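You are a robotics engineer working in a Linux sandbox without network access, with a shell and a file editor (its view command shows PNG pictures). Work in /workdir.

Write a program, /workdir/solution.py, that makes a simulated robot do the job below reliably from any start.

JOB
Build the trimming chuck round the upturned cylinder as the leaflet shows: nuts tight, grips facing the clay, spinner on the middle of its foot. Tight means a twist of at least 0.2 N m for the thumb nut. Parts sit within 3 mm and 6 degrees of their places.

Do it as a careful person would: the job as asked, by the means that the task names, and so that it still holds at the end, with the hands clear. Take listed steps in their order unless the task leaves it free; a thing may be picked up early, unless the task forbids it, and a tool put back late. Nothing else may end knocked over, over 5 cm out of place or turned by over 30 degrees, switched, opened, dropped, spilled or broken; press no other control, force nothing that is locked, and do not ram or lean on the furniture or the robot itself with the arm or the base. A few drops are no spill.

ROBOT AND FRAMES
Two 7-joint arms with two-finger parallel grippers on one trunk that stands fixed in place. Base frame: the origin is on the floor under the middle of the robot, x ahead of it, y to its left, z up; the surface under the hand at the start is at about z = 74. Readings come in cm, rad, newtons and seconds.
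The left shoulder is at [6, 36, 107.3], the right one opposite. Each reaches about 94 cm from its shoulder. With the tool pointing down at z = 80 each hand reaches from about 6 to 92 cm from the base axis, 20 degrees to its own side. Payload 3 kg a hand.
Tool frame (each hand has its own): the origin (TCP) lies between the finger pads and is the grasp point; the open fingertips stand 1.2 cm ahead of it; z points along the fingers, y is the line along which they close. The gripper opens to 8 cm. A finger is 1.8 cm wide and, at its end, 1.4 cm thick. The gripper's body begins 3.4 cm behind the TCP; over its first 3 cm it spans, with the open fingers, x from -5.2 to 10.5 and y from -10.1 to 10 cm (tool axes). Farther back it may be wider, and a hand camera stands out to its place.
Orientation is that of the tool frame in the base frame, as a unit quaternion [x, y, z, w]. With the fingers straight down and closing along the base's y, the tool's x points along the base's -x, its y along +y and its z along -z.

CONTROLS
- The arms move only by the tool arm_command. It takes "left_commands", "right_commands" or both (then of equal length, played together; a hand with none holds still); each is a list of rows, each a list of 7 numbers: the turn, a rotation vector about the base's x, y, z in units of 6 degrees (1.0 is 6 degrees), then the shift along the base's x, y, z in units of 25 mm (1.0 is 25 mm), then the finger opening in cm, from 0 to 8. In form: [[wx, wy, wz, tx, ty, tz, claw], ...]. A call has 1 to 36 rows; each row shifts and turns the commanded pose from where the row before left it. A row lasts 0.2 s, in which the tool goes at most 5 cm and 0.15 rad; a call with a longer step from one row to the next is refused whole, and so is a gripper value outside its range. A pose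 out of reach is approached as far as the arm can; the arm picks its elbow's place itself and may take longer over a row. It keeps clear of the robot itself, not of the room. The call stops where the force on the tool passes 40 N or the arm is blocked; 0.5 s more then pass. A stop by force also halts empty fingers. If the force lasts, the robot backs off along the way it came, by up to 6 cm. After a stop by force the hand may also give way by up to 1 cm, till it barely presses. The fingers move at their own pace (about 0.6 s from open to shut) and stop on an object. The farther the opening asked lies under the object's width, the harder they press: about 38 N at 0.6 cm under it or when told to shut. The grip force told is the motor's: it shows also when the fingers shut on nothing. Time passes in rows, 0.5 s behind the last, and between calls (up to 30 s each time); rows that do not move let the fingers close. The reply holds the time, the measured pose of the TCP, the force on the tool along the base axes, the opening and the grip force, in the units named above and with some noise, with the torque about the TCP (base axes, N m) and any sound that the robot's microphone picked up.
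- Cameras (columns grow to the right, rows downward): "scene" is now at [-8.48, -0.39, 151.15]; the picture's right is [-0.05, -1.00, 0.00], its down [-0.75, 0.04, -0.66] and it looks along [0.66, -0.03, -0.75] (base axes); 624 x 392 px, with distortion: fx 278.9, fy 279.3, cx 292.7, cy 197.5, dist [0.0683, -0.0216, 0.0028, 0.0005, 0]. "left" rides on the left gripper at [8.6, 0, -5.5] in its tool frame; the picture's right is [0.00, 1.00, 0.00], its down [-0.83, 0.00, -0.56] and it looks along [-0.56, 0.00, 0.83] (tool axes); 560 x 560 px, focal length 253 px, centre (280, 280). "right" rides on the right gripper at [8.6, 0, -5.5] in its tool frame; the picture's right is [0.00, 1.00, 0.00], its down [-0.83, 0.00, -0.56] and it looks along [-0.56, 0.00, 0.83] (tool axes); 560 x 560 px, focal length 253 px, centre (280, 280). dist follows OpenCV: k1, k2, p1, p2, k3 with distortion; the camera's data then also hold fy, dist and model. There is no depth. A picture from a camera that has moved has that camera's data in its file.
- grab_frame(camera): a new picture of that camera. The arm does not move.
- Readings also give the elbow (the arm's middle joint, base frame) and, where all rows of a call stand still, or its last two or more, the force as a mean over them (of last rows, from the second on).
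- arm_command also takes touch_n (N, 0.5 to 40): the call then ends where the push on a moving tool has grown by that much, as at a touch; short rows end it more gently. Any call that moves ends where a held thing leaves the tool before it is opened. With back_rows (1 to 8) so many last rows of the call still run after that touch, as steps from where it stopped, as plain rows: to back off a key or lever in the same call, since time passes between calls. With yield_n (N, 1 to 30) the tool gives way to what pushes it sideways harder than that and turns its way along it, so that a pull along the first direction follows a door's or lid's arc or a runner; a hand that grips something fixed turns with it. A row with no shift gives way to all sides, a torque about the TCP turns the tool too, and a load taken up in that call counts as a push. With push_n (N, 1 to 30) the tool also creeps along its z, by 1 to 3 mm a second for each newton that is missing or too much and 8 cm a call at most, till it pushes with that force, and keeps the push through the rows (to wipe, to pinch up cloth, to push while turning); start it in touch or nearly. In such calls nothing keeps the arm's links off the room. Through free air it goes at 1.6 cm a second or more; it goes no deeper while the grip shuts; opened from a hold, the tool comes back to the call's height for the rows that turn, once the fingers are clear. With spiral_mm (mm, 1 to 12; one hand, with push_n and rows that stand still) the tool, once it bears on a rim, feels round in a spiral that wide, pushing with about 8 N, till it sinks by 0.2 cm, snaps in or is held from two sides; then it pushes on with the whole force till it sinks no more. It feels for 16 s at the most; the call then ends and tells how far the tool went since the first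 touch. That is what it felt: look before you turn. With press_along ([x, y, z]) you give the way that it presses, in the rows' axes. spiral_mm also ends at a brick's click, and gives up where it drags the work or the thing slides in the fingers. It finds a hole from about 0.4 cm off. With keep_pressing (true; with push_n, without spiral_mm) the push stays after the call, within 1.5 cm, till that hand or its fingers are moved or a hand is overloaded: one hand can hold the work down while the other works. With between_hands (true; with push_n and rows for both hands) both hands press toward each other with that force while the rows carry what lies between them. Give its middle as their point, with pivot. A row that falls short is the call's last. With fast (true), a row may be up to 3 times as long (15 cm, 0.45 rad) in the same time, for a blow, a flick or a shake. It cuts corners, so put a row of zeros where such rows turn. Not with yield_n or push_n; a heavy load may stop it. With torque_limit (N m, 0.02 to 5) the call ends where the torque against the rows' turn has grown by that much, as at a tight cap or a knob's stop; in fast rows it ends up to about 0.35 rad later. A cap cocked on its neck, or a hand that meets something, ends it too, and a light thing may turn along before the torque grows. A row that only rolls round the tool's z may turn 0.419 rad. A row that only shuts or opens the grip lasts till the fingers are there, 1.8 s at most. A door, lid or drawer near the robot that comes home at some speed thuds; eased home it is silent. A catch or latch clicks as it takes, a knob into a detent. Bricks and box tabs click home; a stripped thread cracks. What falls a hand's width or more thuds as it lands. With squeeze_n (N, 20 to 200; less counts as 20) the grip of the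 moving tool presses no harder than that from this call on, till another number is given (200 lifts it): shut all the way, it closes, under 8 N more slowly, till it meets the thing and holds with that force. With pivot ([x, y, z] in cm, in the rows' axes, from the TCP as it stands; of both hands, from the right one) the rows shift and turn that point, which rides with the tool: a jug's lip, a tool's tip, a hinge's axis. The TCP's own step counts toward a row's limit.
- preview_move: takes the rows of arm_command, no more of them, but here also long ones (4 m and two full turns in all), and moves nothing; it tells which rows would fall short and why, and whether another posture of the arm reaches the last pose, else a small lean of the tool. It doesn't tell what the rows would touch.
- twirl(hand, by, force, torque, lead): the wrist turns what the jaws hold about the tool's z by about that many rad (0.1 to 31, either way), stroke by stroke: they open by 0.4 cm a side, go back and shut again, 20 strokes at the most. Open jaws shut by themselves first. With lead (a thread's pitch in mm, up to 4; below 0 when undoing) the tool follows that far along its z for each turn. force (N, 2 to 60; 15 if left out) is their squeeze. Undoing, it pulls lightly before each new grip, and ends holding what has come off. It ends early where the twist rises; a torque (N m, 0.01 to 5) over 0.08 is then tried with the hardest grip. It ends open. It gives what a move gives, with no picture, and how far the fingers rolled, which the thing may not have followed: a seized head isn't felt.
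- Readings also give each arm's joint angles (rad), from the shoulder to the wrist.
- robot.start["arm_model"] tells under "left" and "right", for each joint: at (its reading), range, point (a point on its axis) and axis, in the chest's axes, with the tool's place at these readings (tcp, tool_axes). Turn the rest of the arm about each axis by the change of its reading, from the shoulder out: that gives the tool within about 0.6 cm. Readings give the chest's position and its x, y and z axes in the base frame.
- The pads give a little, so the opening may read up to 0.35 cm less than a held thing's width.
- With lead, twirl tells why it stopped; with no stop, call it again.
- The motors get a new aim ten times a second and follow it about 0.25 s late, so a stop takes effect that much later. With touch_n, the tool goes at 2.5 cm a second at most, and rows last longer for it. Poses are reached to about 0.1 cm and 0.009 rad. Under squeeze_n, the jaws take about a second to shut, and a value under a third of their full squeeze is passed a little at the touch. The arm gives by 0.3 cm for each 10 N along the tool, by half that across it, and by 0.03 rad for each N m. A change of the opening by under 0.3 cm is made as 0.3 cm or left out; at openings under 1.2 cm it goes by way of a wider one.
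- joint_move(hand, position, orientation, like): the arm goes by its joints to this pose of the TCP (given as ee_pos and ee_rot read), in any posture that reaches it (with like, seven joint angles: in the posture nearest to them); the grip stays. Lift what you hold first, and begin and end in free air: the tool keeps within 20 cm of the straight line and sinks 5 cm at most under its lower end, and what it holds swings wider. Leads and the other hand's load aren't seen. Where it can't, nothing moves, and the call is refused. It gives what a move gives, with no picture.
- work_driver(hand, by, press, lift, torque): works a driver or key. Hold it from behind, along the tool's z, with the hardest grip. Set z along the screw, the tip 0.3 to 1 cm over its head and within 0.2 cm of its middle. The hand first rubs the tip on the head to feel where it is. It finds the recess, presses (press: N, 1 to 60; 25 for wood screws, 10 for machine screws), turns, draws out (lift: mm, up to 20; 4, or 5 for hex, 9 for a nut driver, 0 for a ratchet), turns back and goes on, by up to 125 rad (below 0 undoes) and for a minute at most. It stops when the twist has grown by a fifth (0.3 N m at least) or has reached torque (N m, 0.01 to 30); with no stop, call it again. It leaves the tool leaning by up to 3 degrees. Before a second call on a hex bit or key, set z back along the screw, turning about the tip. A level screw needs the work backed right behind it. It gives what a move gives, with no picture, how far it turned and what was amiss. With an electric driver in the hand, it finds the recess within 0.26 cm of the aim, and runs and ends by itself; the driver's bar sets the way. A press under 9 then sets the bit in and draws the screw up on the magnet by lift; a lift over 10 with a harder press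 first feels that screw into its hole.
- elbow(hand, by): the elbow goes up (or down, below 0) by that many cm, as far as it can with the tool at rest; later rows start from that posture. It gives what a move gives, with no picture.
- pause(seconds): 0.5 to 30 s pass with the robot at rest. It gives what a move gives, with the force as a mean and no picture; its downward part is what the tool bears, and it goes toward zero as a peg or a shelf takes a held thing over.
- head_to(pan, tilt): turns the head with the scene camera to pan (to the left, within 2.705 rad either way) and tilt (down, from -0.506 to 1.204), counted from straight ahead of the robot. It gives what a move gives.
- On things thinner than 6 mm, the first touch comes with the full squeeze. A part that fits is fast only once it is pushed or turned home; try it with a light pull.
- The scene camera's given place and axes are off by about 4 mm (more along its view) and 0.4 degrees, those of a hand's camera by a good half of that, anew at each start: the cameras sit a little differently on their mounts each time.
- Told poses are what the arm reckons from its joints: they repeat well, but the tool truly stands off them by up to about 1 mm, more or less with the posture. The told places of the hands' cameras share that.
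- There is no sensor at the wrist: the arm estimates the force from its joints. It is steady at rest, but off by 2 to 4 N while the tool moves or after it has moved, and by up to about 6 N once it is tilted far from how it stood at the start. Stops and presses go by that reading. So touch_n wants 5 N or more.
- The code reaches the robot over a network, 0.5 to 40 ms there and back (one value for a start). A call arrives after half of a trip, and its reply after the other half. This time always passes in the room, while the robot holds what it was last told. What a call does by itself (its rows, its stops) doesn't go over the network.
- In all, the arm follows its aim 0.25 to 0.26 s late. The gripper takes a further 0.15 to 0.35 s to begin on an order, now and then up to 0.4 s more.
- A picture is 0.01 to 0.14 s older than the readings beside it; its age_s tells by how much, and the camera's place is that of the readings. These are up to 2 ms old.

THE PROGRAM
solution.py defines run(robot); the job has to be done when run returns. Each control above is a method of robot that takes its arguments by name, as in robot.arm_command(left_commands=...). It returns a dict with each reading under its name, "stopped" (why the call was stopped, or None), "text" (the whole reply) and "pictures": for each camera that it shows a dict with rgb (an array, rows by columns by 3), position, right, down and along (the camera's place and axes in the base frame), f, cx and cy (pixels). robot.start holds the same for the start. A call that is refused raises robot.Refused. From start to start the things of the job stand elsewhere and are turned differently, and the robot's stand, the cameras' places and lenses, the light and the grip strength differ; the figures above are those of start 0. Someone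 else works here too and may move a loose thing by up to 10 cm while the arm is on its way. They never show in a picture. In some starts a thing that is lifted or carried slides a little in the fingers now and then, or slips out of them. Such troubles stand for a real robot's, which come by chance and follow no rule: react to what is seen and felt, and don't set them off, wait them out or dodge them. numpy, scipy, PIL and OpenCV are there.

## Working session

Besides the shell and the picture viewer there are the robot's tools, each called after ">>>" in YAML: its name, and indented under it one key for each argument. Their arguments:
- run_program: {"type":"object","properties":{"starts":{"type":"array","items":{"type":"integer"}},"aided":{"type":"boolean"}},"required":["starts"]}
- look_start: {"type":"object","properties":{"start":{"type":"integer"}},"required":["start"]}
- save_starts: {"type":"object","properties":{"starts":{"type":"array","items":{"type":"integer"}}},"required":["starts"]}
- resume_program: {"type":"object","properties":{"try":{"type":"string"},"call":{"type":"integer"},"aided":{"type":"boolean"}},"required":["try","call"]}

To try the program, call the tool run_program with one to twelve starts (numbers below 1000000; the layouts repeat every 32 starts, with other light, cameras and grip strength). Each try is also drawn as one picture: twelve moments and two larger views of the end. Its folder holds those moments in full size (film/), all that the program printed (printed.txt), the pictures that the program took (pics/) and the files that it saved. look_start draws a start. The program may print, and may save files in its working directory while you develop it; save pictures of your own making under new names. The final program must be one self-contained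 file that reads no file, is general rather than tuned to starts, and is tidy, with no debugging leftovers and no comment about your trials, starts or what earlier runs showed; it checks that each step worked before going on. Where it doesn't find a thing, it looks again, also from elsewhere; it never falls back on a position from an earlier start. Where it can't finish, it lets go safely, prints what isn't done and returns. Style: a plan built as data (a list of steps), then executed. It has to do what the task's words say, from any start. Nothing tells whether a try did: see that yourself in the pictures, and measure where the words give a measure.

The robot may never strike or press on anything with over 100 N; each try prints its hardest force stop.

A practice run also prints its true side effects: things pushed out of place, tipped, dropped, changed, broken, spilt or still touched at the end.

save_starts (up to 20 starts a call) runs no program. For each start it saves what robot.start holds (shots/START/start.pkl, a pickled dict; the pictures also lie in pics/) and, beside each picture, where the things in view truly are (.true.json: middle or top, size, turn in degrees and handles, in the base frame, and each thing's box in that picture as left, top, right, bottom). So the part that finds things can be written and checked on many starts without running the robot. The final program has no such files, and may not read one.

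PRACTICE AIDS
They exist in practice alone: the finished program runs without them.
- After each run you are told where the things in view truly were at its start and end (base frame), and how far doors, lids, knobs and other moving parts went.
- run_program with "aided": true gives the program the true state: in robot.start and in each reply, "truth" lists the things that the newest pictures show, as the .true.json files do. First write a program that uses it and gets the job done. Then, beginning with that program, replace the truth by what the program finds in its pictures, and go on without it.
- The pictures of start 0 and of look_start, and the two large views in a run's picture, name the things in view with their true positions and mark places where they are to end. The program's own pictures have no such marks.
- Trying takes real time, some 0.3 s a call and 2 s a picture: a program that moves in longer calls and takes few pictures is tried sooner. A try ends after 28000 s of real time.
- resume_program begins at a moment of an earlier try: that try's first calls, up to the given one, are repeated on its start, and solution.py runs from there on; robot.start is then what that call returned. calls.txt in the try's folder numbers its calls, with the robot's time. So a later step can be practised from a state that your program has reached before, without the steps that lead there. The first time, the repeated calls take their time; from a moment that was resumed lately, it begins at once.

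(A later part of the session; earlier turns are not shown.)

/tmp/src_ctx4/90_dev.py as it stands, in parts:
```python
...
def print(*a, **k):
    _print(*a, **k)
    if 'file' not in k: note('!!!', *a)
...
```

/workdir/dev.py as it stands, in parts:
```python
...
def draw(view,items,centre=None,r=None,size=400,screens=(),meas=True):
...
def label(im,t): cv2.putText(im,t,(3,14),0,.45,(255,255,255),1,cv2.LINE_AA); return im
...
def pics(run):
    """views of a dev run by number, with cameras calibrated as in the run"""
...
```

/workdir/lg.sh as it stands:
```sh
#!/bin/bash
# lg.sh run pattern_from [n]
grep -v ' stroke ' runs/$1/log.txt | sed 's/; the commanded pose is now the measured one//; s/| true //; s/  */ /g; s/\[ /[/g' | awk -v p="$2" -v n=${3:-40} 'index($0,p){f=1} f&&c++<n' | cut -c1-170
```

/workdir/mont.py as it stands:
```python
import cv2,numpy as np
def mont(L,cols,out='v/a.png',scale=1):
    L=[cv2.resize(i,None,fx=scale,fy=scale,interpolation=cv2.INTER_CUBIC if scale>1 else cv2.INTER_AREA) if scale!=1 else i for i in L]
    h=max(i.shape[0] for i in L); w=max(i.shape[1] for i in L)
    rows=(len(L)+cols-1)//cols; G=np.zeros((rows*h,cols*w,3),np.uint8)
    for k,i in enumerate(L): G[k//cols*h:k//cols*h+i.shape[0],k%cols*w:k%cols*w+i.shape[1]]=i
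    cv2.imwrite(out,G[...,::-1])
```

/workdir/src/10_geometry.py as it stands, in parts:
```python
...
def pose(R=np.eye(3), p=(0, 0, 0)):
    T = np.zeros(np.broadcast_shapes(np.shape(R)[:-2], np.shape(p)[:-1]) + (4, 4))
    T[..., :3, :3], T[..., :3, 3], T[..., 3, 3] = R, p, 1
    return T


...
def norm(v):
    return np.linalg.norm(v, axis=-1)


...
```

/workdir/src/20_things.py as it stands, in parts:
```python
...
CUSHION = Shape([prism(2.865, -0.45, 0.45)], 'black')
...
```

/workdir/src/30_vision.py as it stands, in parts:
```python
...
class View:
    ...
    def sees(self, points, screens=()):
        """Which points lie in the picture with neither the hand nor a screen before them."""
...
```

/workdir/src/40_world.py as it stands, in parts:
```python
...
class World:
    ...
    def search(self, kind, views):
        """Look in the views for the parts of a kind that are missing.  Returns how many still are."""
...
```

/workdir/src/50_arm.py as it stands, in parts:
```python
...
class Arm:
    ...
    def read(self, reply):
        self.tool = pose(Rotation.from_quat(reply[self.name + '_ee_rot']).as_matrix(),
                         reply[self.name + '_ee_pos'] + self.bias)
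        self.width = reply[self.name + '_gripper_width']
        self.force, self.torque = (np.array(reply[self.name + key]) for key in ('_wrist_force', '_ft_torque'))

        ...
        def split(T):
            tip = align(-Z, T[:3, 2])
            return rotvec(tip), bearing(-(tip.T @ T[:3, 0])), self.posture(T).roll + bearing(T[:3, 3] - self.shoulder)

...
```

```bash
cd /workdir && for s in 7 9 13; do echo == $s; ./lg.sh 020_start$s '=====' 300 | grep -E 'record|touch|spiral|push|cylinder \[|home (spi|cus|cyl|gri)' | cut -c1-125 | sed 's/ yaw.*//; s/^\[[0-9]*s c[0-9]* //' | head -$([ $s = 9 ] && echo 15 || echo 60); done; ./lg.sh 020_start13 'mount grip -120' 20
```

```text
== 7
p19] record 0.88 -0.02 [-0.07 0.03 0.16] [0.18 -0.34 -0.1 ] slider err [-0.15 -0.05 0.01]
p20] touch 3.01 [-0.7 -0.6 1.5] [-0.03 -0.08] 
p21] touch 3.01 [-0.1 -0.5 2.4] [-0.05 -0.01] 
p21] spiral 0.17 [-0.1 1.2 0.7] [-0.14 -0.06] 
p25] record 0.8 0.52 [0.11 0.03 -0.1 ] [-0.35 1.1 0.02] slider err [0.08 -0.11 -0.22]
p26] touch -0.04 [-1.1 -0.3 4.3] [0.02 0. ] 
p30] record 0.8 -0.06 [0.03 0.03 0.12] [-0.16 0.15 0.06] slider err [-0.09 -0.02 0. ]
p31] touch 0.18 [-1. 0. 1.8] [0.05 -0.02] 
p35] record 1.09 0.4 [0.14 0.04 -0.04] [-0.41 -0.09 0.81] nut err [0.05 -0.14 -0.21]
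p36] touch 0.02 [-1.8 0.4 1.2] [0.01 -0.01] 
p40] record 1.07 0.57 [0.02 0.03 0.03] [0.06 -0.69 0.09] nut err [-0.11 -0.06 -0.14]
p41] touch 0.61 [0.4 -0.6 -1.7] [0.01 0. ] 
p42] touch 0.1 [0.1 0.5 -2. ] [-0.08 -0. ] 
p46] record 0.73 0.59 [0.09 0.03 0.05] [-0.25 4.96 0.06] nut err [-0.06 -0.03 -0.19]
p49] record 1.01 -0.07 [-0. 0.03 0.15] [-0.17 -0.67 0.02] nut err [-0.12 0.09 0.08]
p50] touch 0.64 [-2. -0.8 0. ] [-0.03 -0.02] 
p51] touch 0.65 [-0.4 1.1 -0.2] [-0.05 -0.01] 
p51] spiral 0.14 [0.8 0.1 0.4] [-0.15 0.01] 
p55] record 0.65 0.14 [-0.25 0. 0.2 ] [-0.54 -1.76 0.06] cushion err [-0.15 0.07 -0.06]
p56] touch 0.31 [0.2 -0.9 0.8] [0.05 -0.04] 
p57] home cushion 0.65 [0.05 -0.04 0.05] [-0.34 -1.58 0.24] plate err [0.07 -0.04 0.04]
p60] record 0.44 -0.15 [-0.02 0.01 0.06] [-0.21 -1.39 0.14] rod err [-0.2 0.01 0.09]
p61] touch 1.95 [0. -1.6 0.1] [-0. -0.] 
p62] touch 1.85 [0.5 0.3 1. ] [-0.09 -0.02] 
p62] spiral 0.28 [-0.1 -0.7 1. ] [-0.06 -0.04] 
p66] record 0.48 0.34 [-0.04 0.01 -0.04] [-0.03 -1.66 0.1 ] rod err [-0.09 -0.03 -0.07]
p67] touch 0.12 [-0.1 -1.3 2. ] [-0.01 -0.02] 
p71] record 0.7 -0.16 [0.03 0.02 0.03] [-0.06 -1.8 0.07] rod err [-0.04 0.03 -0.01]
p72] touch 0.17 [-1. -0.1 -0.4] [-0.01 -0.1 ] 
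p76] record 0.59 0.18 [-0.02 0.02 0.13] [-0.09 0.09 0.08] cylinder err [-0.04 -0. -0.01]
p77] touch 0.15 [-0.1 -0.4 1.1] [0.04 -0.02] 
p78] home cylinder 0.54 [0.05 -0.04 0.01] [-0.08 -0.2 0.63] cylinder err [-0.01 -0.04 -0.04]
p81] record 1.11 0.33 [-0.29 0. 0.04] [0.02 0.61 -0.16] grip err [-0.01 -0.04 -0.26]
p82] touch 1.03 [0.6 -1. -0.2] [0.11 -0.02] 
p82] push -0.17 [0.6 -1.8 14.2] 
p83] home grip -0.09 [-0.07 0.01 -0. ] [-0. 0. 0.5] grip err [-0.03 -0.01 -0.12]
p84] home grip 1.08 [-0.08 0.01 -0.01] [0.28 -0.19 0.52] grip err [-0.02 -0. -0.13]
p87] record 0.9 0.3 [-0.24 0.05 0.13] [0.44 -0.49 0.1 ] grip err [0.03 -0.04 -0.1 ]
p90] record 0.98 0.5 [-0.28 0.01 0.16] [0.22 -2.7 -0.06] grip err [-0.01 0.04 -0.13]
p91] touch 1.22 [1.1 0.4 0.4] [0.09 0.03] 
p91] push -0.05 [-1.5 -2.5 18.2] 
p92] home grip 0.57 [0.02 0.05 0.01] [0.06 0.06 1.18] grip err [0.08 -0.04 -0.09]
p95] record 0.57 0.38 [-0.09 0.02 -0.03] [-0.42 -2.52 0.33] grip err [0.06 0.03 -0.2 ]
p98] record 0.95 0.22 [-0.17 -0.01 0.03] [-0.28 -1.24 0.17] grip err [-0.01 -0.15 -0.18]
p101] record 0.86 0.01 [-0.06 0. -0.02] [-0.04 -0.3 0.44] grip err [-0.03 0.04 -0.14]
p102] touch 1.21 [0.5 -1. 0.2] [0.02 -0.01] 
p102] push -0.02 [-3. 1.9 16.9] 
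p103] home grip 0.95 [-0. 0.01 -0. ] [-1.62 1.08 0.73] grip err [-0.05 -0.02 -0.18]
p106] record 0.95 -0.22 [-0.14 0.01 -0.08] [0. 2.34 0.01] spinner err [-0. 0. -0.35]
p107] cylinder [-0.06 -0.01 0. ] cylinder err [-0.01 0.01 -0.04]
p107] touch -0.17 [1.6 -0.6 5.2] [-0.06 -0.02] 
p108] cylinder [-0.05 0. 0.01] cylinder err [0.01 -0.03 -0.03]
p108] home spinner 0.87 [-0.1 0.04 -0.04] [0.14 0.44 0.29] spinner err [0.01 0.01 -0.17]
== 9
p19] record 0.64 0.35 [-0.03 0.02 -0.01] [0.23 0.99 -0.42] slider err [-0.07 0.01 -0.03]
p20] touch 2.89 [1. 0.2 0. ] [0.04 -0.03] 
p21] touch 0.04 [0.5 -0.3 0.9] [-0.04 -0.03] 
p25] record 0.67 -0.01 [0.16 0.02 -0. ] [0.25 0.32 -0.06] slider err [-0.05 -0.03 -0.02]
p26] touch 0.08 [1. 0.4 1.6] [-0.03 -0.05] 
p30] record 0.62 -0.07 [-0.13 0.03 -0.22] [0.18 -0.21 -0.77] slider err [-0.26 0.05 -0.23]
p33] record 0.67 0.44 [0.01 0.02 0.02] [0.04 0.38 -0.2 ] slider err [-0.01 -0. -0.02]
p34] touch 0.04 [-0.3 0.4 3.6] [0.05 -0.04] 
p38] record 0.97 0.55 [0.15 0.03 -0.14] [-0.28 0.16 -0.39] nut err [0.09 0.01 -0.19]
p39] touch -0.05 [1.5 0.4 0.6] [0.02 0. ] 
p43] record 0.95 0.11 [0.11 0.02 -0.14] [-0.42 0.37 -0.1 ] nut err [0.08 -0.03 -0.24]
p44] touch -0.13 [4.9 -0.4 2. ] [0.03 0.02] 
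p48] record 0.91 0.27 [0.01 0.03 0.05] [-0.19 -0.41 0.29] nut err [-0.12 -0.06 -0.02]
p49] touch 0.11 [0.5 0.1 0.4] [-0.11 -0.08] 
p54] record 0.73 -0.1 [-0.39 -0. 0.36] [0.05 -1.12 -0. ] cushion err [0.11 0.1 0.02]
== 13
p19] record 0.78 0.52 [0.02 0.01 0.02] [-0.07 0.6 -0.32] slider err [-0.06 -0.03 -0.01]
p20] touch 0.03 [-1.6 -0.1 1.5] [0.01 -0.02] 
p24] record 0.81 0.47 [0.01 0.01 -0.04] [0.11 -0.04 0.38] slider err [-0.05 0.01 -0.07]
p25] touch -0.01 [-0.8 0.4 1.7] [0.03 0.04] 
p29] record 0.85 0.33 [-0.03 0.01 0.05] [0.13 0.21 0.63] slider err [-0. 0.08 0.03]
p30] touch 0.16 [0.2 0.1 1.1] [0.08 0.02] 
p35] record 1.15 0.1 [0.19 0. -0.04] [0.13 0.64 -0.54] nut err [-0.05 -0.03 0.02]
p36] touch 0.02 [0.3 -0.2 0.9] [0.04 -0.05] 
p40] record 1.23 0.63 [0.03 0.01 0.03] [-0.38 -0.81 -0.01] nut err [-0.07 0.12 -0.02]
p41] touch 0.57 [0. 0. 1.8] [-0.03 -0.02] 
p42] touch 0.59 [-0.8 0.6 1.7] [-0.01 0.01] 
p42] spiral 0.11 [0.2 1.7 1.8] [-0.17 0.06] 
p46] record 1.25 0.63 [0.04 0.01 0.02] [-0.28 -0.3 0.07] nut err [-0.08 0.1 -0.07]
p47] touch 0.55 [-0.7 0.8 0.2] [0.02 0.01] 
p48] touch 0.6 [-0.5 0.6 0.9] [0.06 0.01] 
p48] spiral 0.09 [0.4 0.6 1.7] [-0.06 0.06] 
p52] record 0.64 0.21 [-0.32 0.03 0.23] [0.18 -1.88 -0.02] cushion err [-0.04 0.13 -0.06]
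p53] touch 0.27 [-0.5 0.8 1.2] [-0.03 0.06] 
p54] home cushion 0.57 [-0.04 0.03 0.01] [-0.41 -0.25 -0.36] plate err [-0.12 0.07 0.02]
p57] record 0.54 0.26 [-0.08 0.01 -0.04] [0.19 -1.82 -0.09] rod err [-0.05 0. -0.04]
p58] touch 0.05 [0.5 0.4 2.1] [0.03 0.05] 
p62] record 0.44 0.08 [0. 0.01 -0.04] [0.21 -2.71 -0.03] rod err [0.02 0.05 0.01]
p63] touch 0.07 [-0.4 0.4 0.6] [0.04 -0.05] 
p67] record 0.57 -0.21 [-0.11 0.02 -0.12] [-0.13 -2.27 0.09] rod err [-0.05 0.05 -0.12]
p68] touch -0.0 [-1.2 1.3 3.1] [0.06 0.09] 
p72] record 0.56 0.22 [-0.06 0.01 -0.04] [0.03 -0.47 -0. ] cylinder err [-0.06 0.07 -0.08]
p73] touch -0.04 [-0.9 0.9 2.5] [-0.02 -0.02] 
p74] home cylinder 0.68 [-0.11 -0.07 0.01] [-0.18 0.18 0.3 ] cylinder err [-0.09 -0.04 -0.01]
p77] record 0.57 0.4 [0.18 -0.03 -0.16] [-0.48 -0.52 0.32] grip err [0.16 0.13 -0.17]
p78] touch 1.13 [-1.2 0.1 0.3] [0.02 0.07] 
p78] push -0.07 [-2.2 -0.3 1.7] 
p79] home grip 0.89 [0.07 -0.06 -0.01] [-0.04 -0.86 -0.72] grip err [0.1 0.03 -0.05]
p82] record 1.13 0.34 [-0.42 0.02 0.23] [0.1 -1.99 0.21] grip err [0.19 -0.09 -0.02]
p83] touch 1.29 [-0.9 -1.2 1.7] [-0.03 0.02] 
p83] push 0.01 [-3. -1.8 15.7] 
p84] home grip 0.56 [0. 0.02 0.01] [0.06 0.04 -0.5 ] grip err [0.06 -0. -0.04]
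[560s c372 p84] ===== mount grip -120 
[564s c374 p85] follow grip 1.1 0.16 0.08 grip err [0.17 -0.03 -0.02] yaw 104/105.0 tilt 0/0
[564s c374 p85] !!! mount grip: the way is blocked 
[570s c378 p86] follow grip 1.14 0.12 0.05 grip err [0.05 -0.07 -0.02] yaw 104/105.0 tilt 0/0
[570s c378 p86] !!! mount grip: the way is blocked 
[576s c382 p87] follow grip 1.14 0.04 0.07 grip err [0.04 -0.03 -0.02] yaw 104/105.0 tilt 0/0
[576s c382 p87] !!! mount grip: the way is blocked 
[582s c386 p88] follow grip 1.12 0.04 0.2 grip err [0.02 -0.07 -0.02] yaw 104/105.0 tilt 0/0
[582s c386 p88] !!! Stopped: the way is blocked. Not done: mount grip, mount spinner 
[587s c387 p88] !!! t 587 calls 387 pics 88 real 806 cpu 56 elbow -45.1 
```

```bash
cd /workdir && cat > w7.py <<'EOF'
exec(open('dev.py').read())
V=pics('020_start9'); ims=[]
def tr(v,name,near=None): 
    L=[t for t in v.truth if t['name'].endswith(name)]; return min(L,key=lambda t:norm(np.array(t['centre'])-(v.tool[:3,3] if near is None else near)))
for n in (56,57,60,63):
    v=V(n); t=tr(v,'cushion'); T=pose(p=t['centre']); ims.append(label(draw(v,[(CUSHION,T)],T[:3,3],6,300),str(n)))
for n in (67,70,74,83):
    v=V(n); c=np.array([79.6,44,77.9]) if n==83 else np.array(tr(v,'rod')['centre']); ims.append(label(draw(v,[],c,7,300),str(n)))
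for n in range(77,108):
    v=V(n); c=np.array([81.1,31.5,74.6])
    if v.sees(c[None])[0] and norm(v.eye-c)<36: ims.append(label(draw(v,[],c,7,300),f'{n} {norm(v.eye-c):.0f}'))
mont(ims[:20],5)
EOF
rm -f v/a.png; python3 w7.py
```

```text
(no output)
```

View /workdir/v/a.png

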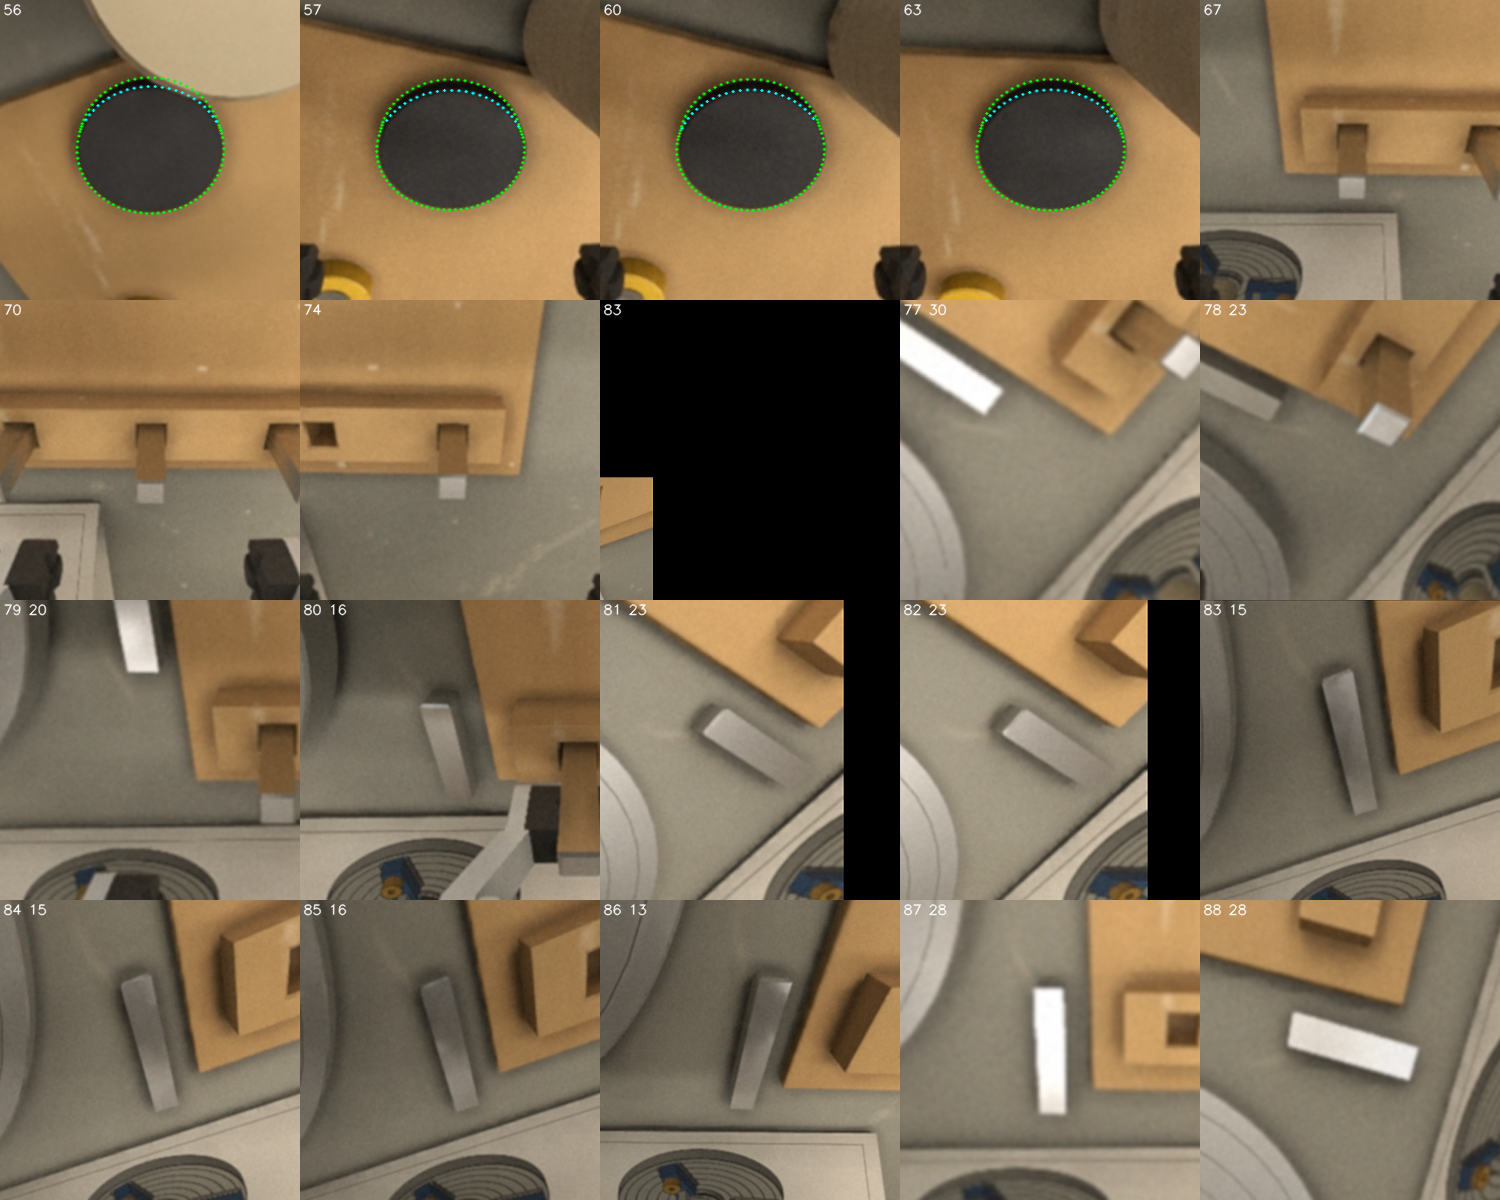

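```bash
cd /workdir && cat > w8.py <<'EOF'
import re,numpy as np
np.set_printoptions(precision=2,suppress=True,linewidth=200)
for s in (3,7,9,13):
    L=open(f'runs/020_start{s}/log.txt').read().split('\n'); f=None
    for i,l in enumerate(L):
        m=re.search(r'true (\w+) err \[([^\]]*)\]',l)
        if ' follow ' in l and m: f=np.array(m[2].split(),float)
        if ' record ' in l and m and m[1] in('nut','slider'):
            r=np.array(m[2].split(),float); rec=np.array(re.findall(r'\[([^\]]*)\]',l)[1].split(),float)
            t=[x.split('touch')[1].split()[0] for x in L[i:i+5] if 'touch' in x]
            print(s,m[1],'follow err',f,'drift',r-f,'rec',rec,'touch',t[:1])
EOF
python3 w8.py; sed -n 40,62p runs/020_start7/calls.txt | cut -c1-220
```

```text
3 slider follow err [-0.04  0.02 -0.04] drift [-0.09 -0.01  0.  ] rec [-0.1   0.01  0.05] touch ['2.95']
3 slider follow err [-0.   -0.05 -0.06] drift [ 0.    0.07 -0.12] rec [ 0.06  0.01 -0.05] touch ['0.01']
3 slider follow err [ 0.02  0.01 -0.02] drift [-0.08  0.08 -0.02] rec [-0.07  0.01  0.07] touch ['2.83']
3 nut follow err [ 0.   -0.01  0.04] drift [-0.05 -0.04 -0.24] rec [ 0.14  0.   -0.12] touch ['0.04']
3 nut follow err [-0.04  0.07  0.03] drift [ 0.   -0.11  0.05] rec [0.1  0.   0.08] touch ['0.14']
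3 nut follow err [-0.09  0.01  0.04] drift [ 0.17 -0.04 -0.09] rec [0.16 0.   0.01] touch ['0.09']
7 slider follow err [-0.12 -0.02 -0.04] drift [-0.03 -0.03  0.05] rec [-0.07  0.03  0.16] touch ['3.01']
7 slider follow err [ 0.02 -0.08 -0.21] drift [ 0.06 -0.03 -0.01] rec [ 0.11  0.03 -0.1 ] touch ['-0.04']
7 slider follow err [-0.13 -0.03 -0.04] drift [0.04 0.01 0.04] rec [0.03 0.03 0.12] touch ['0.18']
7 nut follow err [-0.02  0.02 -0.14] drift [ 0.07 -0.16 -0.07] rec [ 0.14  0.04 -0.04] touch ['0.02']
7 nut follow err [-0.16 -0.04  0.03] drift [ 0.05 -0.02 -0.17] rec [0.02 0.03 0.03] touch ['0.61']
7 nut follow err [-0.03  0.   -0.12] drift [-0.03 -0.03 -0.07] rec [0.09 0.03 0.05] touch []
7 nut follow err [-0.15  0.08  0.04] drift [0.03 0.01 0.04] rec [-0.    0.03  0.15] touch ['0.64']
9 slider follow err [-0.06 -0.01 -0.03] drift [-0.01  0.02  0.  ] rec [-0.03  0.02 -0.01] touch ['2.89']
9 slider follow err [-0.12 -0.01 -0.01] drift [ 0.07 -0.02 -0.01] rec [ 0.16  0.02 -0.  ] touch ['0.08']
9 slider follow err [ 0.02  0.04 -0.13] drift [-0.28  0.01 -0.1 ] rec [-0.13  0.03 -0.22] touch []
9 slider follow err [-0.02  0.07 -0.  ] drift [ 0.01 -0.07 -0.02] rec [0.01 0.02 0.02] touch ['0.04']
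9 nut follow err [ 0.04  0.04 -0.1 ] drift [ 0.05 -0.03 -0.09] rec [ 0.15  0.03 -0.14] touch ['-0.05']
9 nut follow err [ 0.01  0.07 -0.12] drift [ 0.07 -0.1  -0.12] rec [ 0.11  0.02 -0.14] touch ['-0.13']
9 nut follow err [-0.09 -0.04  0.04] drift [-0.03 -0.02 -0.06] rec [0.01 0.03 0.05] touch ['0.11']
13 slider follow err [-0.11 -0.    0.03] drift [ 0.05 -0.03 -0.04] rec [0.02 0.01 0.02] touch ['0.03']
13 slider follow err [-0.11  0.05 -0.03] drift [ 0.06 -0.04 -0.04] rec [ 0.01  0.01 -0.04] touch ['-0.01']
13 slider follow err [-0.01  0.04 -0.03] drift [0.01 0.04 0.06] rec [-0.03  0.01  0.05] touch ['0.16']
13 nut follow err [-0.05  0.04 -0.05] drift [ 0.   -0.07  0.07] rec [ 0.19  0.   -0.04] touch ['0.02']
13 nut follow err [-0.16  0.11  0.11] drift [ 0.09  0.01 -0.13] rec [0.03 0.01 0.03] touch ['0.57']
13 nut follow err [-0.02  0.09  0.03] drift [-0.06  0.01 -0.1 ] rec [0.04 0.01 0.02] touch ['0.55']
40 81.8 s grab_frame
41 84.2 s arm_command
42 84.2 s grab_frame
43 86.2 s arm_command
44 88.8 s arm_command
45 89.7 s arm_command
46 90.6 s arm_command
47 92.4 s arm_command
48 92.4 s grab_frame
49 94.1 s arm_command
50 97.3 s arm_command
51 97.3 s grab_frame
52 98.9 s arm_command
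53 99.8 s arm_command
54 100.7 s arm_command
55 102.2 s arm_command
56 103.5 s arm_command
57 103.5 s grab_frame
58 105.1 s arm_command
59 106.0 s arm_command
60 106.9 s arm_command
61 108.6 s arm_command
62 112.5 s arm_command
```

```bash
cd /workdir && wc -l src/*.py && cat src/10_geometry.py src/20_things.py
```

```text
  205 src/10_geometry.py
  118 src/20_things.py
  282 src/30_vision.py
  269 src/40_world.py
  125 src/50_arm.py
  239 src/60_planner.py
   22 src/70_plan.py
  424 src/80_job.py
   45 src/90_dev.py
 1729 total
"""Build the trimming chuck round the upturned cylinder, in the order of the leaflet.

The hand cameras find every part by fitting its shape to the edges in their pictures.  Each
step of PLAN then takes a part (by way of the table if it has to be turned over or handed to
the other arm), measures how it sits in the fingers, sets it in by touch and looks whether it
is home.  Lengths are in cm and angles in degrees; poses are 4 x 4 matrices.
"""
import contextlib
import copy
import functools
import itertools
from collections import namedtuple

import cv2
import numpy as np
from scipy import ndimage
from scipy.spatial import ConvexHull
from scipy.spatial.transform import Rotation

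# ------------------------------------------------------------------------------- geometry

X, Y, Z = np.eye(3)


def turn(axis, degrees):
    return spin(np.multiply.outer(degrees, axis))


def rotvec(R):
    return Rotation.from_matrix(R).as_rotvec(degrees=True)


def spin(vector):
    return Rotation.from_rotvec(vector, degrees=True).as_matrix()


def pose(R=np.eye(3), p=(0, 0, 0)):
    T = np.zeros(np.broadcast_shapes(np.shape(R)[:-2], np.shape(p)[:-1]) + (4, 4))
    T[..., :3, :3], T[..., :3, 3], T[..., 3, 3] = R, p, 1
    return T


def inverse(T):
    return np.linalg.inv(T)


def shifted(T, by):
    return pose(T[..., :3, :3], T[..., :3, 3] + by)


def apart(A, B):
    """Distance and angle between poses."""
    cosine = ((A[..., :3, :3] * B[..., :3, :3]).sum((-1, -2)) - 1) / 2
    return norm(A[..., :3, 3] - B[..., :3, 3]), np.degrees(np.arccos(np.clip(cosine, -1, 1)))


def close(A, B, distance, degrees):
    gap, twist = apart(A, B)
    return (gap < distance) & (twist < degrees)


def apply(T, points):
    return np.asarray(points) @ T[:3, :3].T + T[:3, 3]


def norm(v):
    return np.linalg.norm(v, axis=-1)


def unit(v):
    return v / np.maximum(norm(v), 1e-9)[..., None]


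def dot(a, b):
    return (a * b).sum(-1)


def angle(a, b):
    return np.degrees(np.arccos(np.clip(dot(unit(a), unit(b)), -1, 1)))


def bearing(v):
    return np.degrees(np.arctan2(v[1], v[0]))


def wrap(degrees, period=360):
    return (degrees + period / 2) % period - period / 2


def align(a, b):
    """The least rotation that takes direction a to direction b."""
    return turn(unit(np.cross(a, b)), angle(a, b))


def lattice(*axes):
    return np.stack(np.meshgrid(*axes, indexing='ij'), -1).reshape(-1, len(axes)).astype(float)


def span(half, step):
    return np.arange(-round(half / step), round(half / step) + 1) * step


def circle(radius, z, sides=36, x=0.0, phase=0.0):
    a = np.radians(phase) + np.arange(sides) * 2 * np.pi / sides
    return np.c_[x + radius * np.cos(a), radius * np.sin(a), np.full(sides, z)]


def square(side, z, x=0.0):
    return circle(side / np.sqrt(2), z, 4, x, 45)


class Solid:
    """The convex hull of some points.  berth is the least and the wished distance of a hand from it."""

    def __init__(self, *points, berth=(0.08, 0.6)):
        points, self.berth = np.vstack(points), berth
        hull = ConvexHull(points)
        self.corners = points[hull.vertices]
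        self.planes = np.unique(hull.equations.round(5), axis=0)
        self.centre = (self.corners.min(0) + self.corners.max(0)) / 2
        self.radius = norm(self.corners - self.centre).max()
        normals = hull.equations[:, :3]
        self.edges = [(*points[np.intersect1d(hull.simplices[i], hull.simplices[j])], normals[i], normals[j])
                      for i, near in enumerate(hull.neighbors) for j in near
                      if j > i and normals[i] @ normals[j] < 0.99999]
        self.facets = list(zip(points[hull.simplices], normals))

    def at(self, T):
        """A copy in pose T, good for distances and sight lines."""
        other = copy.copy(self)
        normals = self.planes[:, :3] @ T[:3, :3].T
        other.planes = np.c_[normals, self.planes[:, 3] - normals @ T[:3, 3]]
        other.corners, other.centre = apply(T, self.corners), apply(T, self.centre)
        return other

    def distance(self, points):
        return np.transpose(points @ self.planes[:, :3].T + self.planes[:, 3]).copy().max(0)

    def hides(self, eye, points, grown=0.0):
        """Which sight lines from the eye to the points pass through this solid."""
        gap = self.planes[:, :3] @ eye + self.planes[:, 3] - grown
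        rate = self.planes[:, :3] @ (points - eye).T + 1e-12
        t = -gap[:, None] / rate
        return np.where(rate < 0, t, 0).max(0, initial=0) < np.where(rate > 0, t, 1).min(0, initial=1)

    def surface(self, step):
        """Points about a step apart all over the solid, with their normals."""
        rows = []
        for (a, b, c), normal in self.facets:
            n = int(1.5 * max(norm(b - a), norm(c - a), norm(c - b)) / step) + 1
            uv = lattice(range(n + 1), range(n + 1)) / n
            points = a + uv[uv.sum(1) < 1.001] @ [b - a, c - a]
            rows.append(np.c_[points, np.tile(normal, (len(points), 1))])
        rows = np.vstack([np.c_[self.corners, unit(self.corners - self.centre)]] + rows)
        return rows[np.unique((rows[:, :3] / step).round(), axis=0, return_index=True)[1]]


def box(xs, ys, zs, **options):
    return Solid(lattice(xs, ys, zs), **options)


def prism(radius, low, high, sides=36, x=0.0, phase=0.0):
    return Solid(circle(radius, low, sides, x, phase), circle(radius, high, sides, x, phase))


SMOOTH, CREASE, HOLE, PATCH, LINE = range(5)


class Shape:
    """What a thing looks like: convex solids, a colour, and marks on its level faces.

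    A mark is (outline, sort, side): a dark HOLE, a PATCH of another colour or a thin dark LINE,
    on a face that looks up (side 1) or down (side -1).  Steel mirrors its surroundings, so only the
    face that is turned up stands out.
    """

    def __init__(self, solids, colour=None, marks=(), step=0.25, marks_only=False):
        self.solids, self.colour = solids, colour
        self.corners = np.vstack([s.corners for s in solids])
        self.radius = norm(self.corners).max()
        lines = [(a, b, n, m, n + m, SMOOTH if n @ m > 0.9 else CREASE)
                 for s in solids for a, b, n, m in s.edges if not marks_only]
        for outline, sort, side in marks:
            lines += [(a, b, side * Z, side * Z, (a + b) / 2 - outline.mean(0), sort)
                      for a, b in zip(outline, np.roll(outline, 1, 0))]
        rows = []
        for a, b, n, m, out, sort in lines:
            count = max(1, round(norm(b - a) / step))
            rows += [np.r_[a + (b - a) * (k + 0.5) / count, unit(b - a), n, m, unit(out), norm(b - a) / count, sort]
                     for k in range(count)]
        rows = np.array(rows)
        rows = rows[self.distance(rows[:, :3] + 0.03 * rows[:, 12:15] + 0.01 * rows[:, 6:9]) > 0]
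        self.rim, self.vectors = rows[:, :3], rows[:, 3:15].reshape(-1, 4, 3)
        self.length, self.sort = rows[:, 15], rows[:, 16].astype(int)
        skin = np.vstack([s.surface(1.6 * step) for s in solids])
        skin = skin[self.distance(skin[:, :3] + 0.03 * skin[:, 3:]) > 0]
        self.skin, self.normals = skin[:, :3], skin[:, 3:]

    def distance(self, points):
        return np.min([s.distance(points) for s in self.solids], 0)

    def at(self, T):
        return [s.at(T) for s in self.solids]


# ------------------------------------------------------------- the things and the gripper

TABLE, TABLE_REACH = 74.0, 63
BOARD_HEIGHT = 0.9
PLATE_HEIGHT, PLATE_RADIUS = 2.19, 11.5
STUD_RADIUS, STUD_HEIGHT = 9.4, 3.0
WAYS = (0, 120, -120)
TABLE_TOP = box((-100, 300), (-300, 300), (0, TABLE))

# The plate's origin is the middle of its top, and its x runs through a stud and through a
# corner of the forty-sided rings that are engraved on it.
DISC = prism(PLATE_RADIUS, -PLATE_HEIGHT, 0, 48)
WAY = [prism(0.3, 0, STUD_HEIGHT, 20, STUD_RADIUS)] + [box((4.5, 10.7), (y - 0.25, y + 0.25), (0, 0.38))
                                                      for y in (1.63, -1.63)]
PLATE = Shape([DISC] + [Solid(s.corners @ turn(Z, a).T) for a in WAYS for s in WAY], step=0.5)
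RINGS = Shape([DISC], None, [(circle(r, 0, 40), LINE, 1) for r in np.arange(4.49, 11, 1.5)], 0.35, marks_only=True)
BOARD = Shape([box((-13.5, 13.5), (-10.5, 10.5), (-BOARD_HEIGHT, 0))], 'wood', step=1.0)
RACK = box((8.5, 11.5), (-8.6, 8.6), (0, 1.8))
PEGS = [box((-9.9, -9.1), (y - 0.4, y + 0.4), (0, 0.9)) for y in (-6.5, 0, 6.5)]
ROD_SLOTS = [pose(p=(10, y, 3)) for y in (-6.5, 0, 6.5)]
LEAFLET = Shape([Solid(lattice((-9.7, 9.7), (-20, 20), [0]), lattice([0], (-20, 20), [26.6]), berth=(0.7, 2))],
                step=1.5)

SLIDER = Shape([box((-3.35, 3.35), (-1.275, 1.275), (-0.9, 0.9))], 'blue',
               [(circle(0.45, 0.9, 12, 2.0), HOLE, 1), (square(1.44, 0.9, -1.98), HOLE, 1),
                (circle(0.43, -0.9, 12, 2.0), HOLE, -1), (square(1.28, -0.9, -2.0), HOLE, -1)])
NUT = Shape([prism(1.287, -0.38, 0.74, 10), prism(0.85, -0.74, -0.38, 24)], 'yellow',
            [(circle(0.34, 0.74, 12), HOLE, 1), (circle(0.34, -0.74, 12), HOLE, -1)], step=0.2)
CUSHION = Shape([prism(2.865, -0.45, 0.45)], 'black')
BEVEL = 0.17
ROD = Shape([box((-0.6, 0.6), (-0.6, 0.6), (-3, 3))], 'steel', step=0.15)
CYLINDER = Shape([Solid(circle(2.69, -4.22), circle(2.69, 3.74), circle(2.5, 4.22))], 'clay',
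                 [(circle(2.25, -4.22, 30), HOLE, -1)], step=0.4)
GRIP = Shape([box((-0.46, 1.9), (-1.18, 1.18), (-0.98, 0.98)),
              Solid(lattice((-0.46, -1.34), (-0.9, 0.9), (-0.97, 0.97)), lattice([-1.9], (-0.9, 0.9), (-0.47, 0.47)))],
             'red', [(square(1.5, -0.98, 0.72), HOLE, -1)], step=0.2)
SPINNER = Shape([prism(1.87, -0.67, 0.52), prism(0.91, 0.52, 0.7, 24)], 'yellow')

DOWN = np.diag([-1.0, 1.0, -1.0])
CAMERA_MOUNT = pose(turn(Y, -34.23) @ turn(Z, 90), (8.57, 0, -5.46))
FINGER = [box((-0.9, 0.9), (0, 1.4), (-0.9, 1.2)),
          Solid(lattice((-0.9, 0.9), (0.7, 1.6), [-0.6]), lattice((-1.1, 1.1), (1.2, 2.8), [-3.4]))]
PALM = Solid(lattice((-1.9, 1.9), (-10.1, 10.1), [-3.4]), lattice((-3.2, 3.2), (-10.3, 10.3), [-10]))
BODY = [prism(4.5, -22, -10, 12), PALM, box((-5.2, -3), (-1.7, 1.7), (-8.2, -4.6)),
        Solid(apply(CAMERA_MOUNT, lattice((-1.2, 1.2), (-1.2, 1.2), (-2.6, -0.2)))),
        Solid(lattice([3], (-0.6, 0.6), (-9, -10.2)), lattice([9], (-0.6, 0.6), (-6.4, -7.6)))]


def finger_solids(width):
    return [s.at(pose(R) @ pose(p=width / 2 * Y)) for s in FINGER for R in (np.eye(3), turn(Z, 180))]


# A way to take a part: the line along which the fingers close, the part's width there, the
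# points to close on, how far below them the fingertips may go, and whether the hold is good
# enough to mount the part with it.
Jaw = namedtuple('Jaw', 'axis width centres depths exact')


class Kind:
    """A kind of part.

    turns are its symmetries, rests the ways it can lie, and a match over clear counts as seeing
    it.  It is squeezed with squeeze newtons, slides travel cm into its place under at most push newtons, and is let go gap cm
    above its seat.  Set down within settle degrees of a rest, it comes to lie in that rest.
    """

    def __init__(self, name, count, shape, jaws, sides=1, flips=False, rests=(), clear=0.35,
                 squeeze=40, travel=0.0, push=6, gap=0.0, short=0.25, settle=20):
        self.name, self.count, self.shape, self.jaws, self.clear = name, count, shape, jaws, clear
        self.squeeze, self.travel, self.push = squeeze, travel, push
        self.gap, self.short, self.settle = gap, short, settle
        self.turns = np.array([pose(turn(Z, 360 * k / sides) @ turn(X, over))
                               for over in (0, 180)[:1 + flips] for k in range(sides)])
        self.rests = [np.eye(3)] + [turn(axis, degrees) for axis, degrees in rests]
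        self.unlikely = [0] + [0.03 if shape in (GRIP, CYLINDER) else 0.1] * len(rests)
        self.ups = np.array([self.turns[:, :3, :3] @ rest[2] for rest in self.rests])
        self.orientations = [[] for _ in self.rests]
        for (rest, kept), yaw in itertools.product(zip(self.rests, self.orientations), range(0, 360, 12)):
            T = pose(turn(Z, yaw) @ rest)
            if all(apart(self.twin(T, pose(R)), pose(R))[1] > 7 for R in kept):
                kept.append(T[:3, :3])

    def height(self, R):
        """How high the middle is when the part lies on a level surface, turned by R."""
        return -(self.shape.corners @ R[2]).min()

    def twin(self, T, like):
        """Of the poses that look the same as T, the one that is nearest to another."""
        twins = T @ self.turns
        return twins[apart(twins, like)[1].argmin()]

    def lying(self, T):
        """The number of the rest that a pose is nearest to, and the way that is up in that rest."""
        ups = self.ups @ T[:3, :3].T
        rest, twin = np.unravel_index(ups[..., 2].argmax(), ups.shape[:2])
        return rest, ups[rest, twin]


SIDE, OTHER_SIDE, OVER, BACK = (X, 90), (X, -90), (X, 180), (Y, 90)
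KINDS = {kind.name: kind for kind in [
    Kind('slider', 3, SLIDER, rests=[SIDE, OTHER_SIDE, OVER], travel=3.0, jaws=[
        Jaw(Y, 2.6, [(0, 0, 0), (-1.2, 0, 0), (1.2, 0, 0), (-2.4, 0, 0), (2.4, 0, 0)], (0.3, 0), True),
        Jaw(X, 6.8, [(0, 0, 0)], (0.5, 0.1), False), Jaw(Z, 1.8, [(0, 0, 0), (-2, 0, 0), (2, 0, 0)], (0.2,), False)]),
    Kind('nut', 3, NUT, clear=0.4, sides=10, rests=[SIDE, OVER], travel=0.65, settle=25, jaws=[
        Jaw(Y, 2.5, [(0, 0, 0.18)], (0.6, 0.35, 0.1), True), Jaw(Z, 1.5, [(0, 0, 0)], (0.6, 0.1), False)]),
    Kind('cushion', 1, CUSHION, clear=0.18, sides=24, flips=True, rests=[SIDE], squeeze=20, travel=0.35, gap=0.3, jaws=[
        Jaw(Y, 5.76, [(0, 0, 0), (0.5, 0, 0), (-0.5, 0, 0)], (0.22, 0.05), True)]),
    Kind('rod', 3, ROD, clear=0.12, sides=4, flips=True, rests=[SIDE], travel=1.8, short=0.9, settle=4, jaws=[
        Jaw(Y, 1.2, [(0, 0, 2.0)], (1.2, 0.3), True)]),
    Kind('cylinder', 1, CYLINDER, clear=0.2, sides=24, rests=[SIDE, OVER], squeeze=20, settle=4, jaws=[
        Jaw(Y, 5.4, [(0, 0, 2.6), (0, 0, 1.0)], (1.2,), True), Jaw(Y, 5.4, [(0, 0, -2.6)], (1.2,), False)]),
    Kind('grip', 3, GRIP, rests=[SIDE, OTHER_SIDE, BACK, OVER], travel=1.4, push=24, jaws=[
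        Jaw(Y, 2.4, [(0.7, 0, 0), (1.1, 0, 0)], (0.55, 0.3, 0.05), True),
        Jaw(X, 3.8, [(0, 0, 0)], (0.6, 0.2), False), Jaw(Z, 2.0, [(0.7, 0, 0)], (0.6, 0.1), False)]),
    Kind('spinner', 1, SPINNER, sides=24, rests=[SIDE, OVER], settle=12, jaws=[
        Jaw(Y, 3.74, [(0, 0, -0.07)], (0.33, 0.1), True)]),
]}
```

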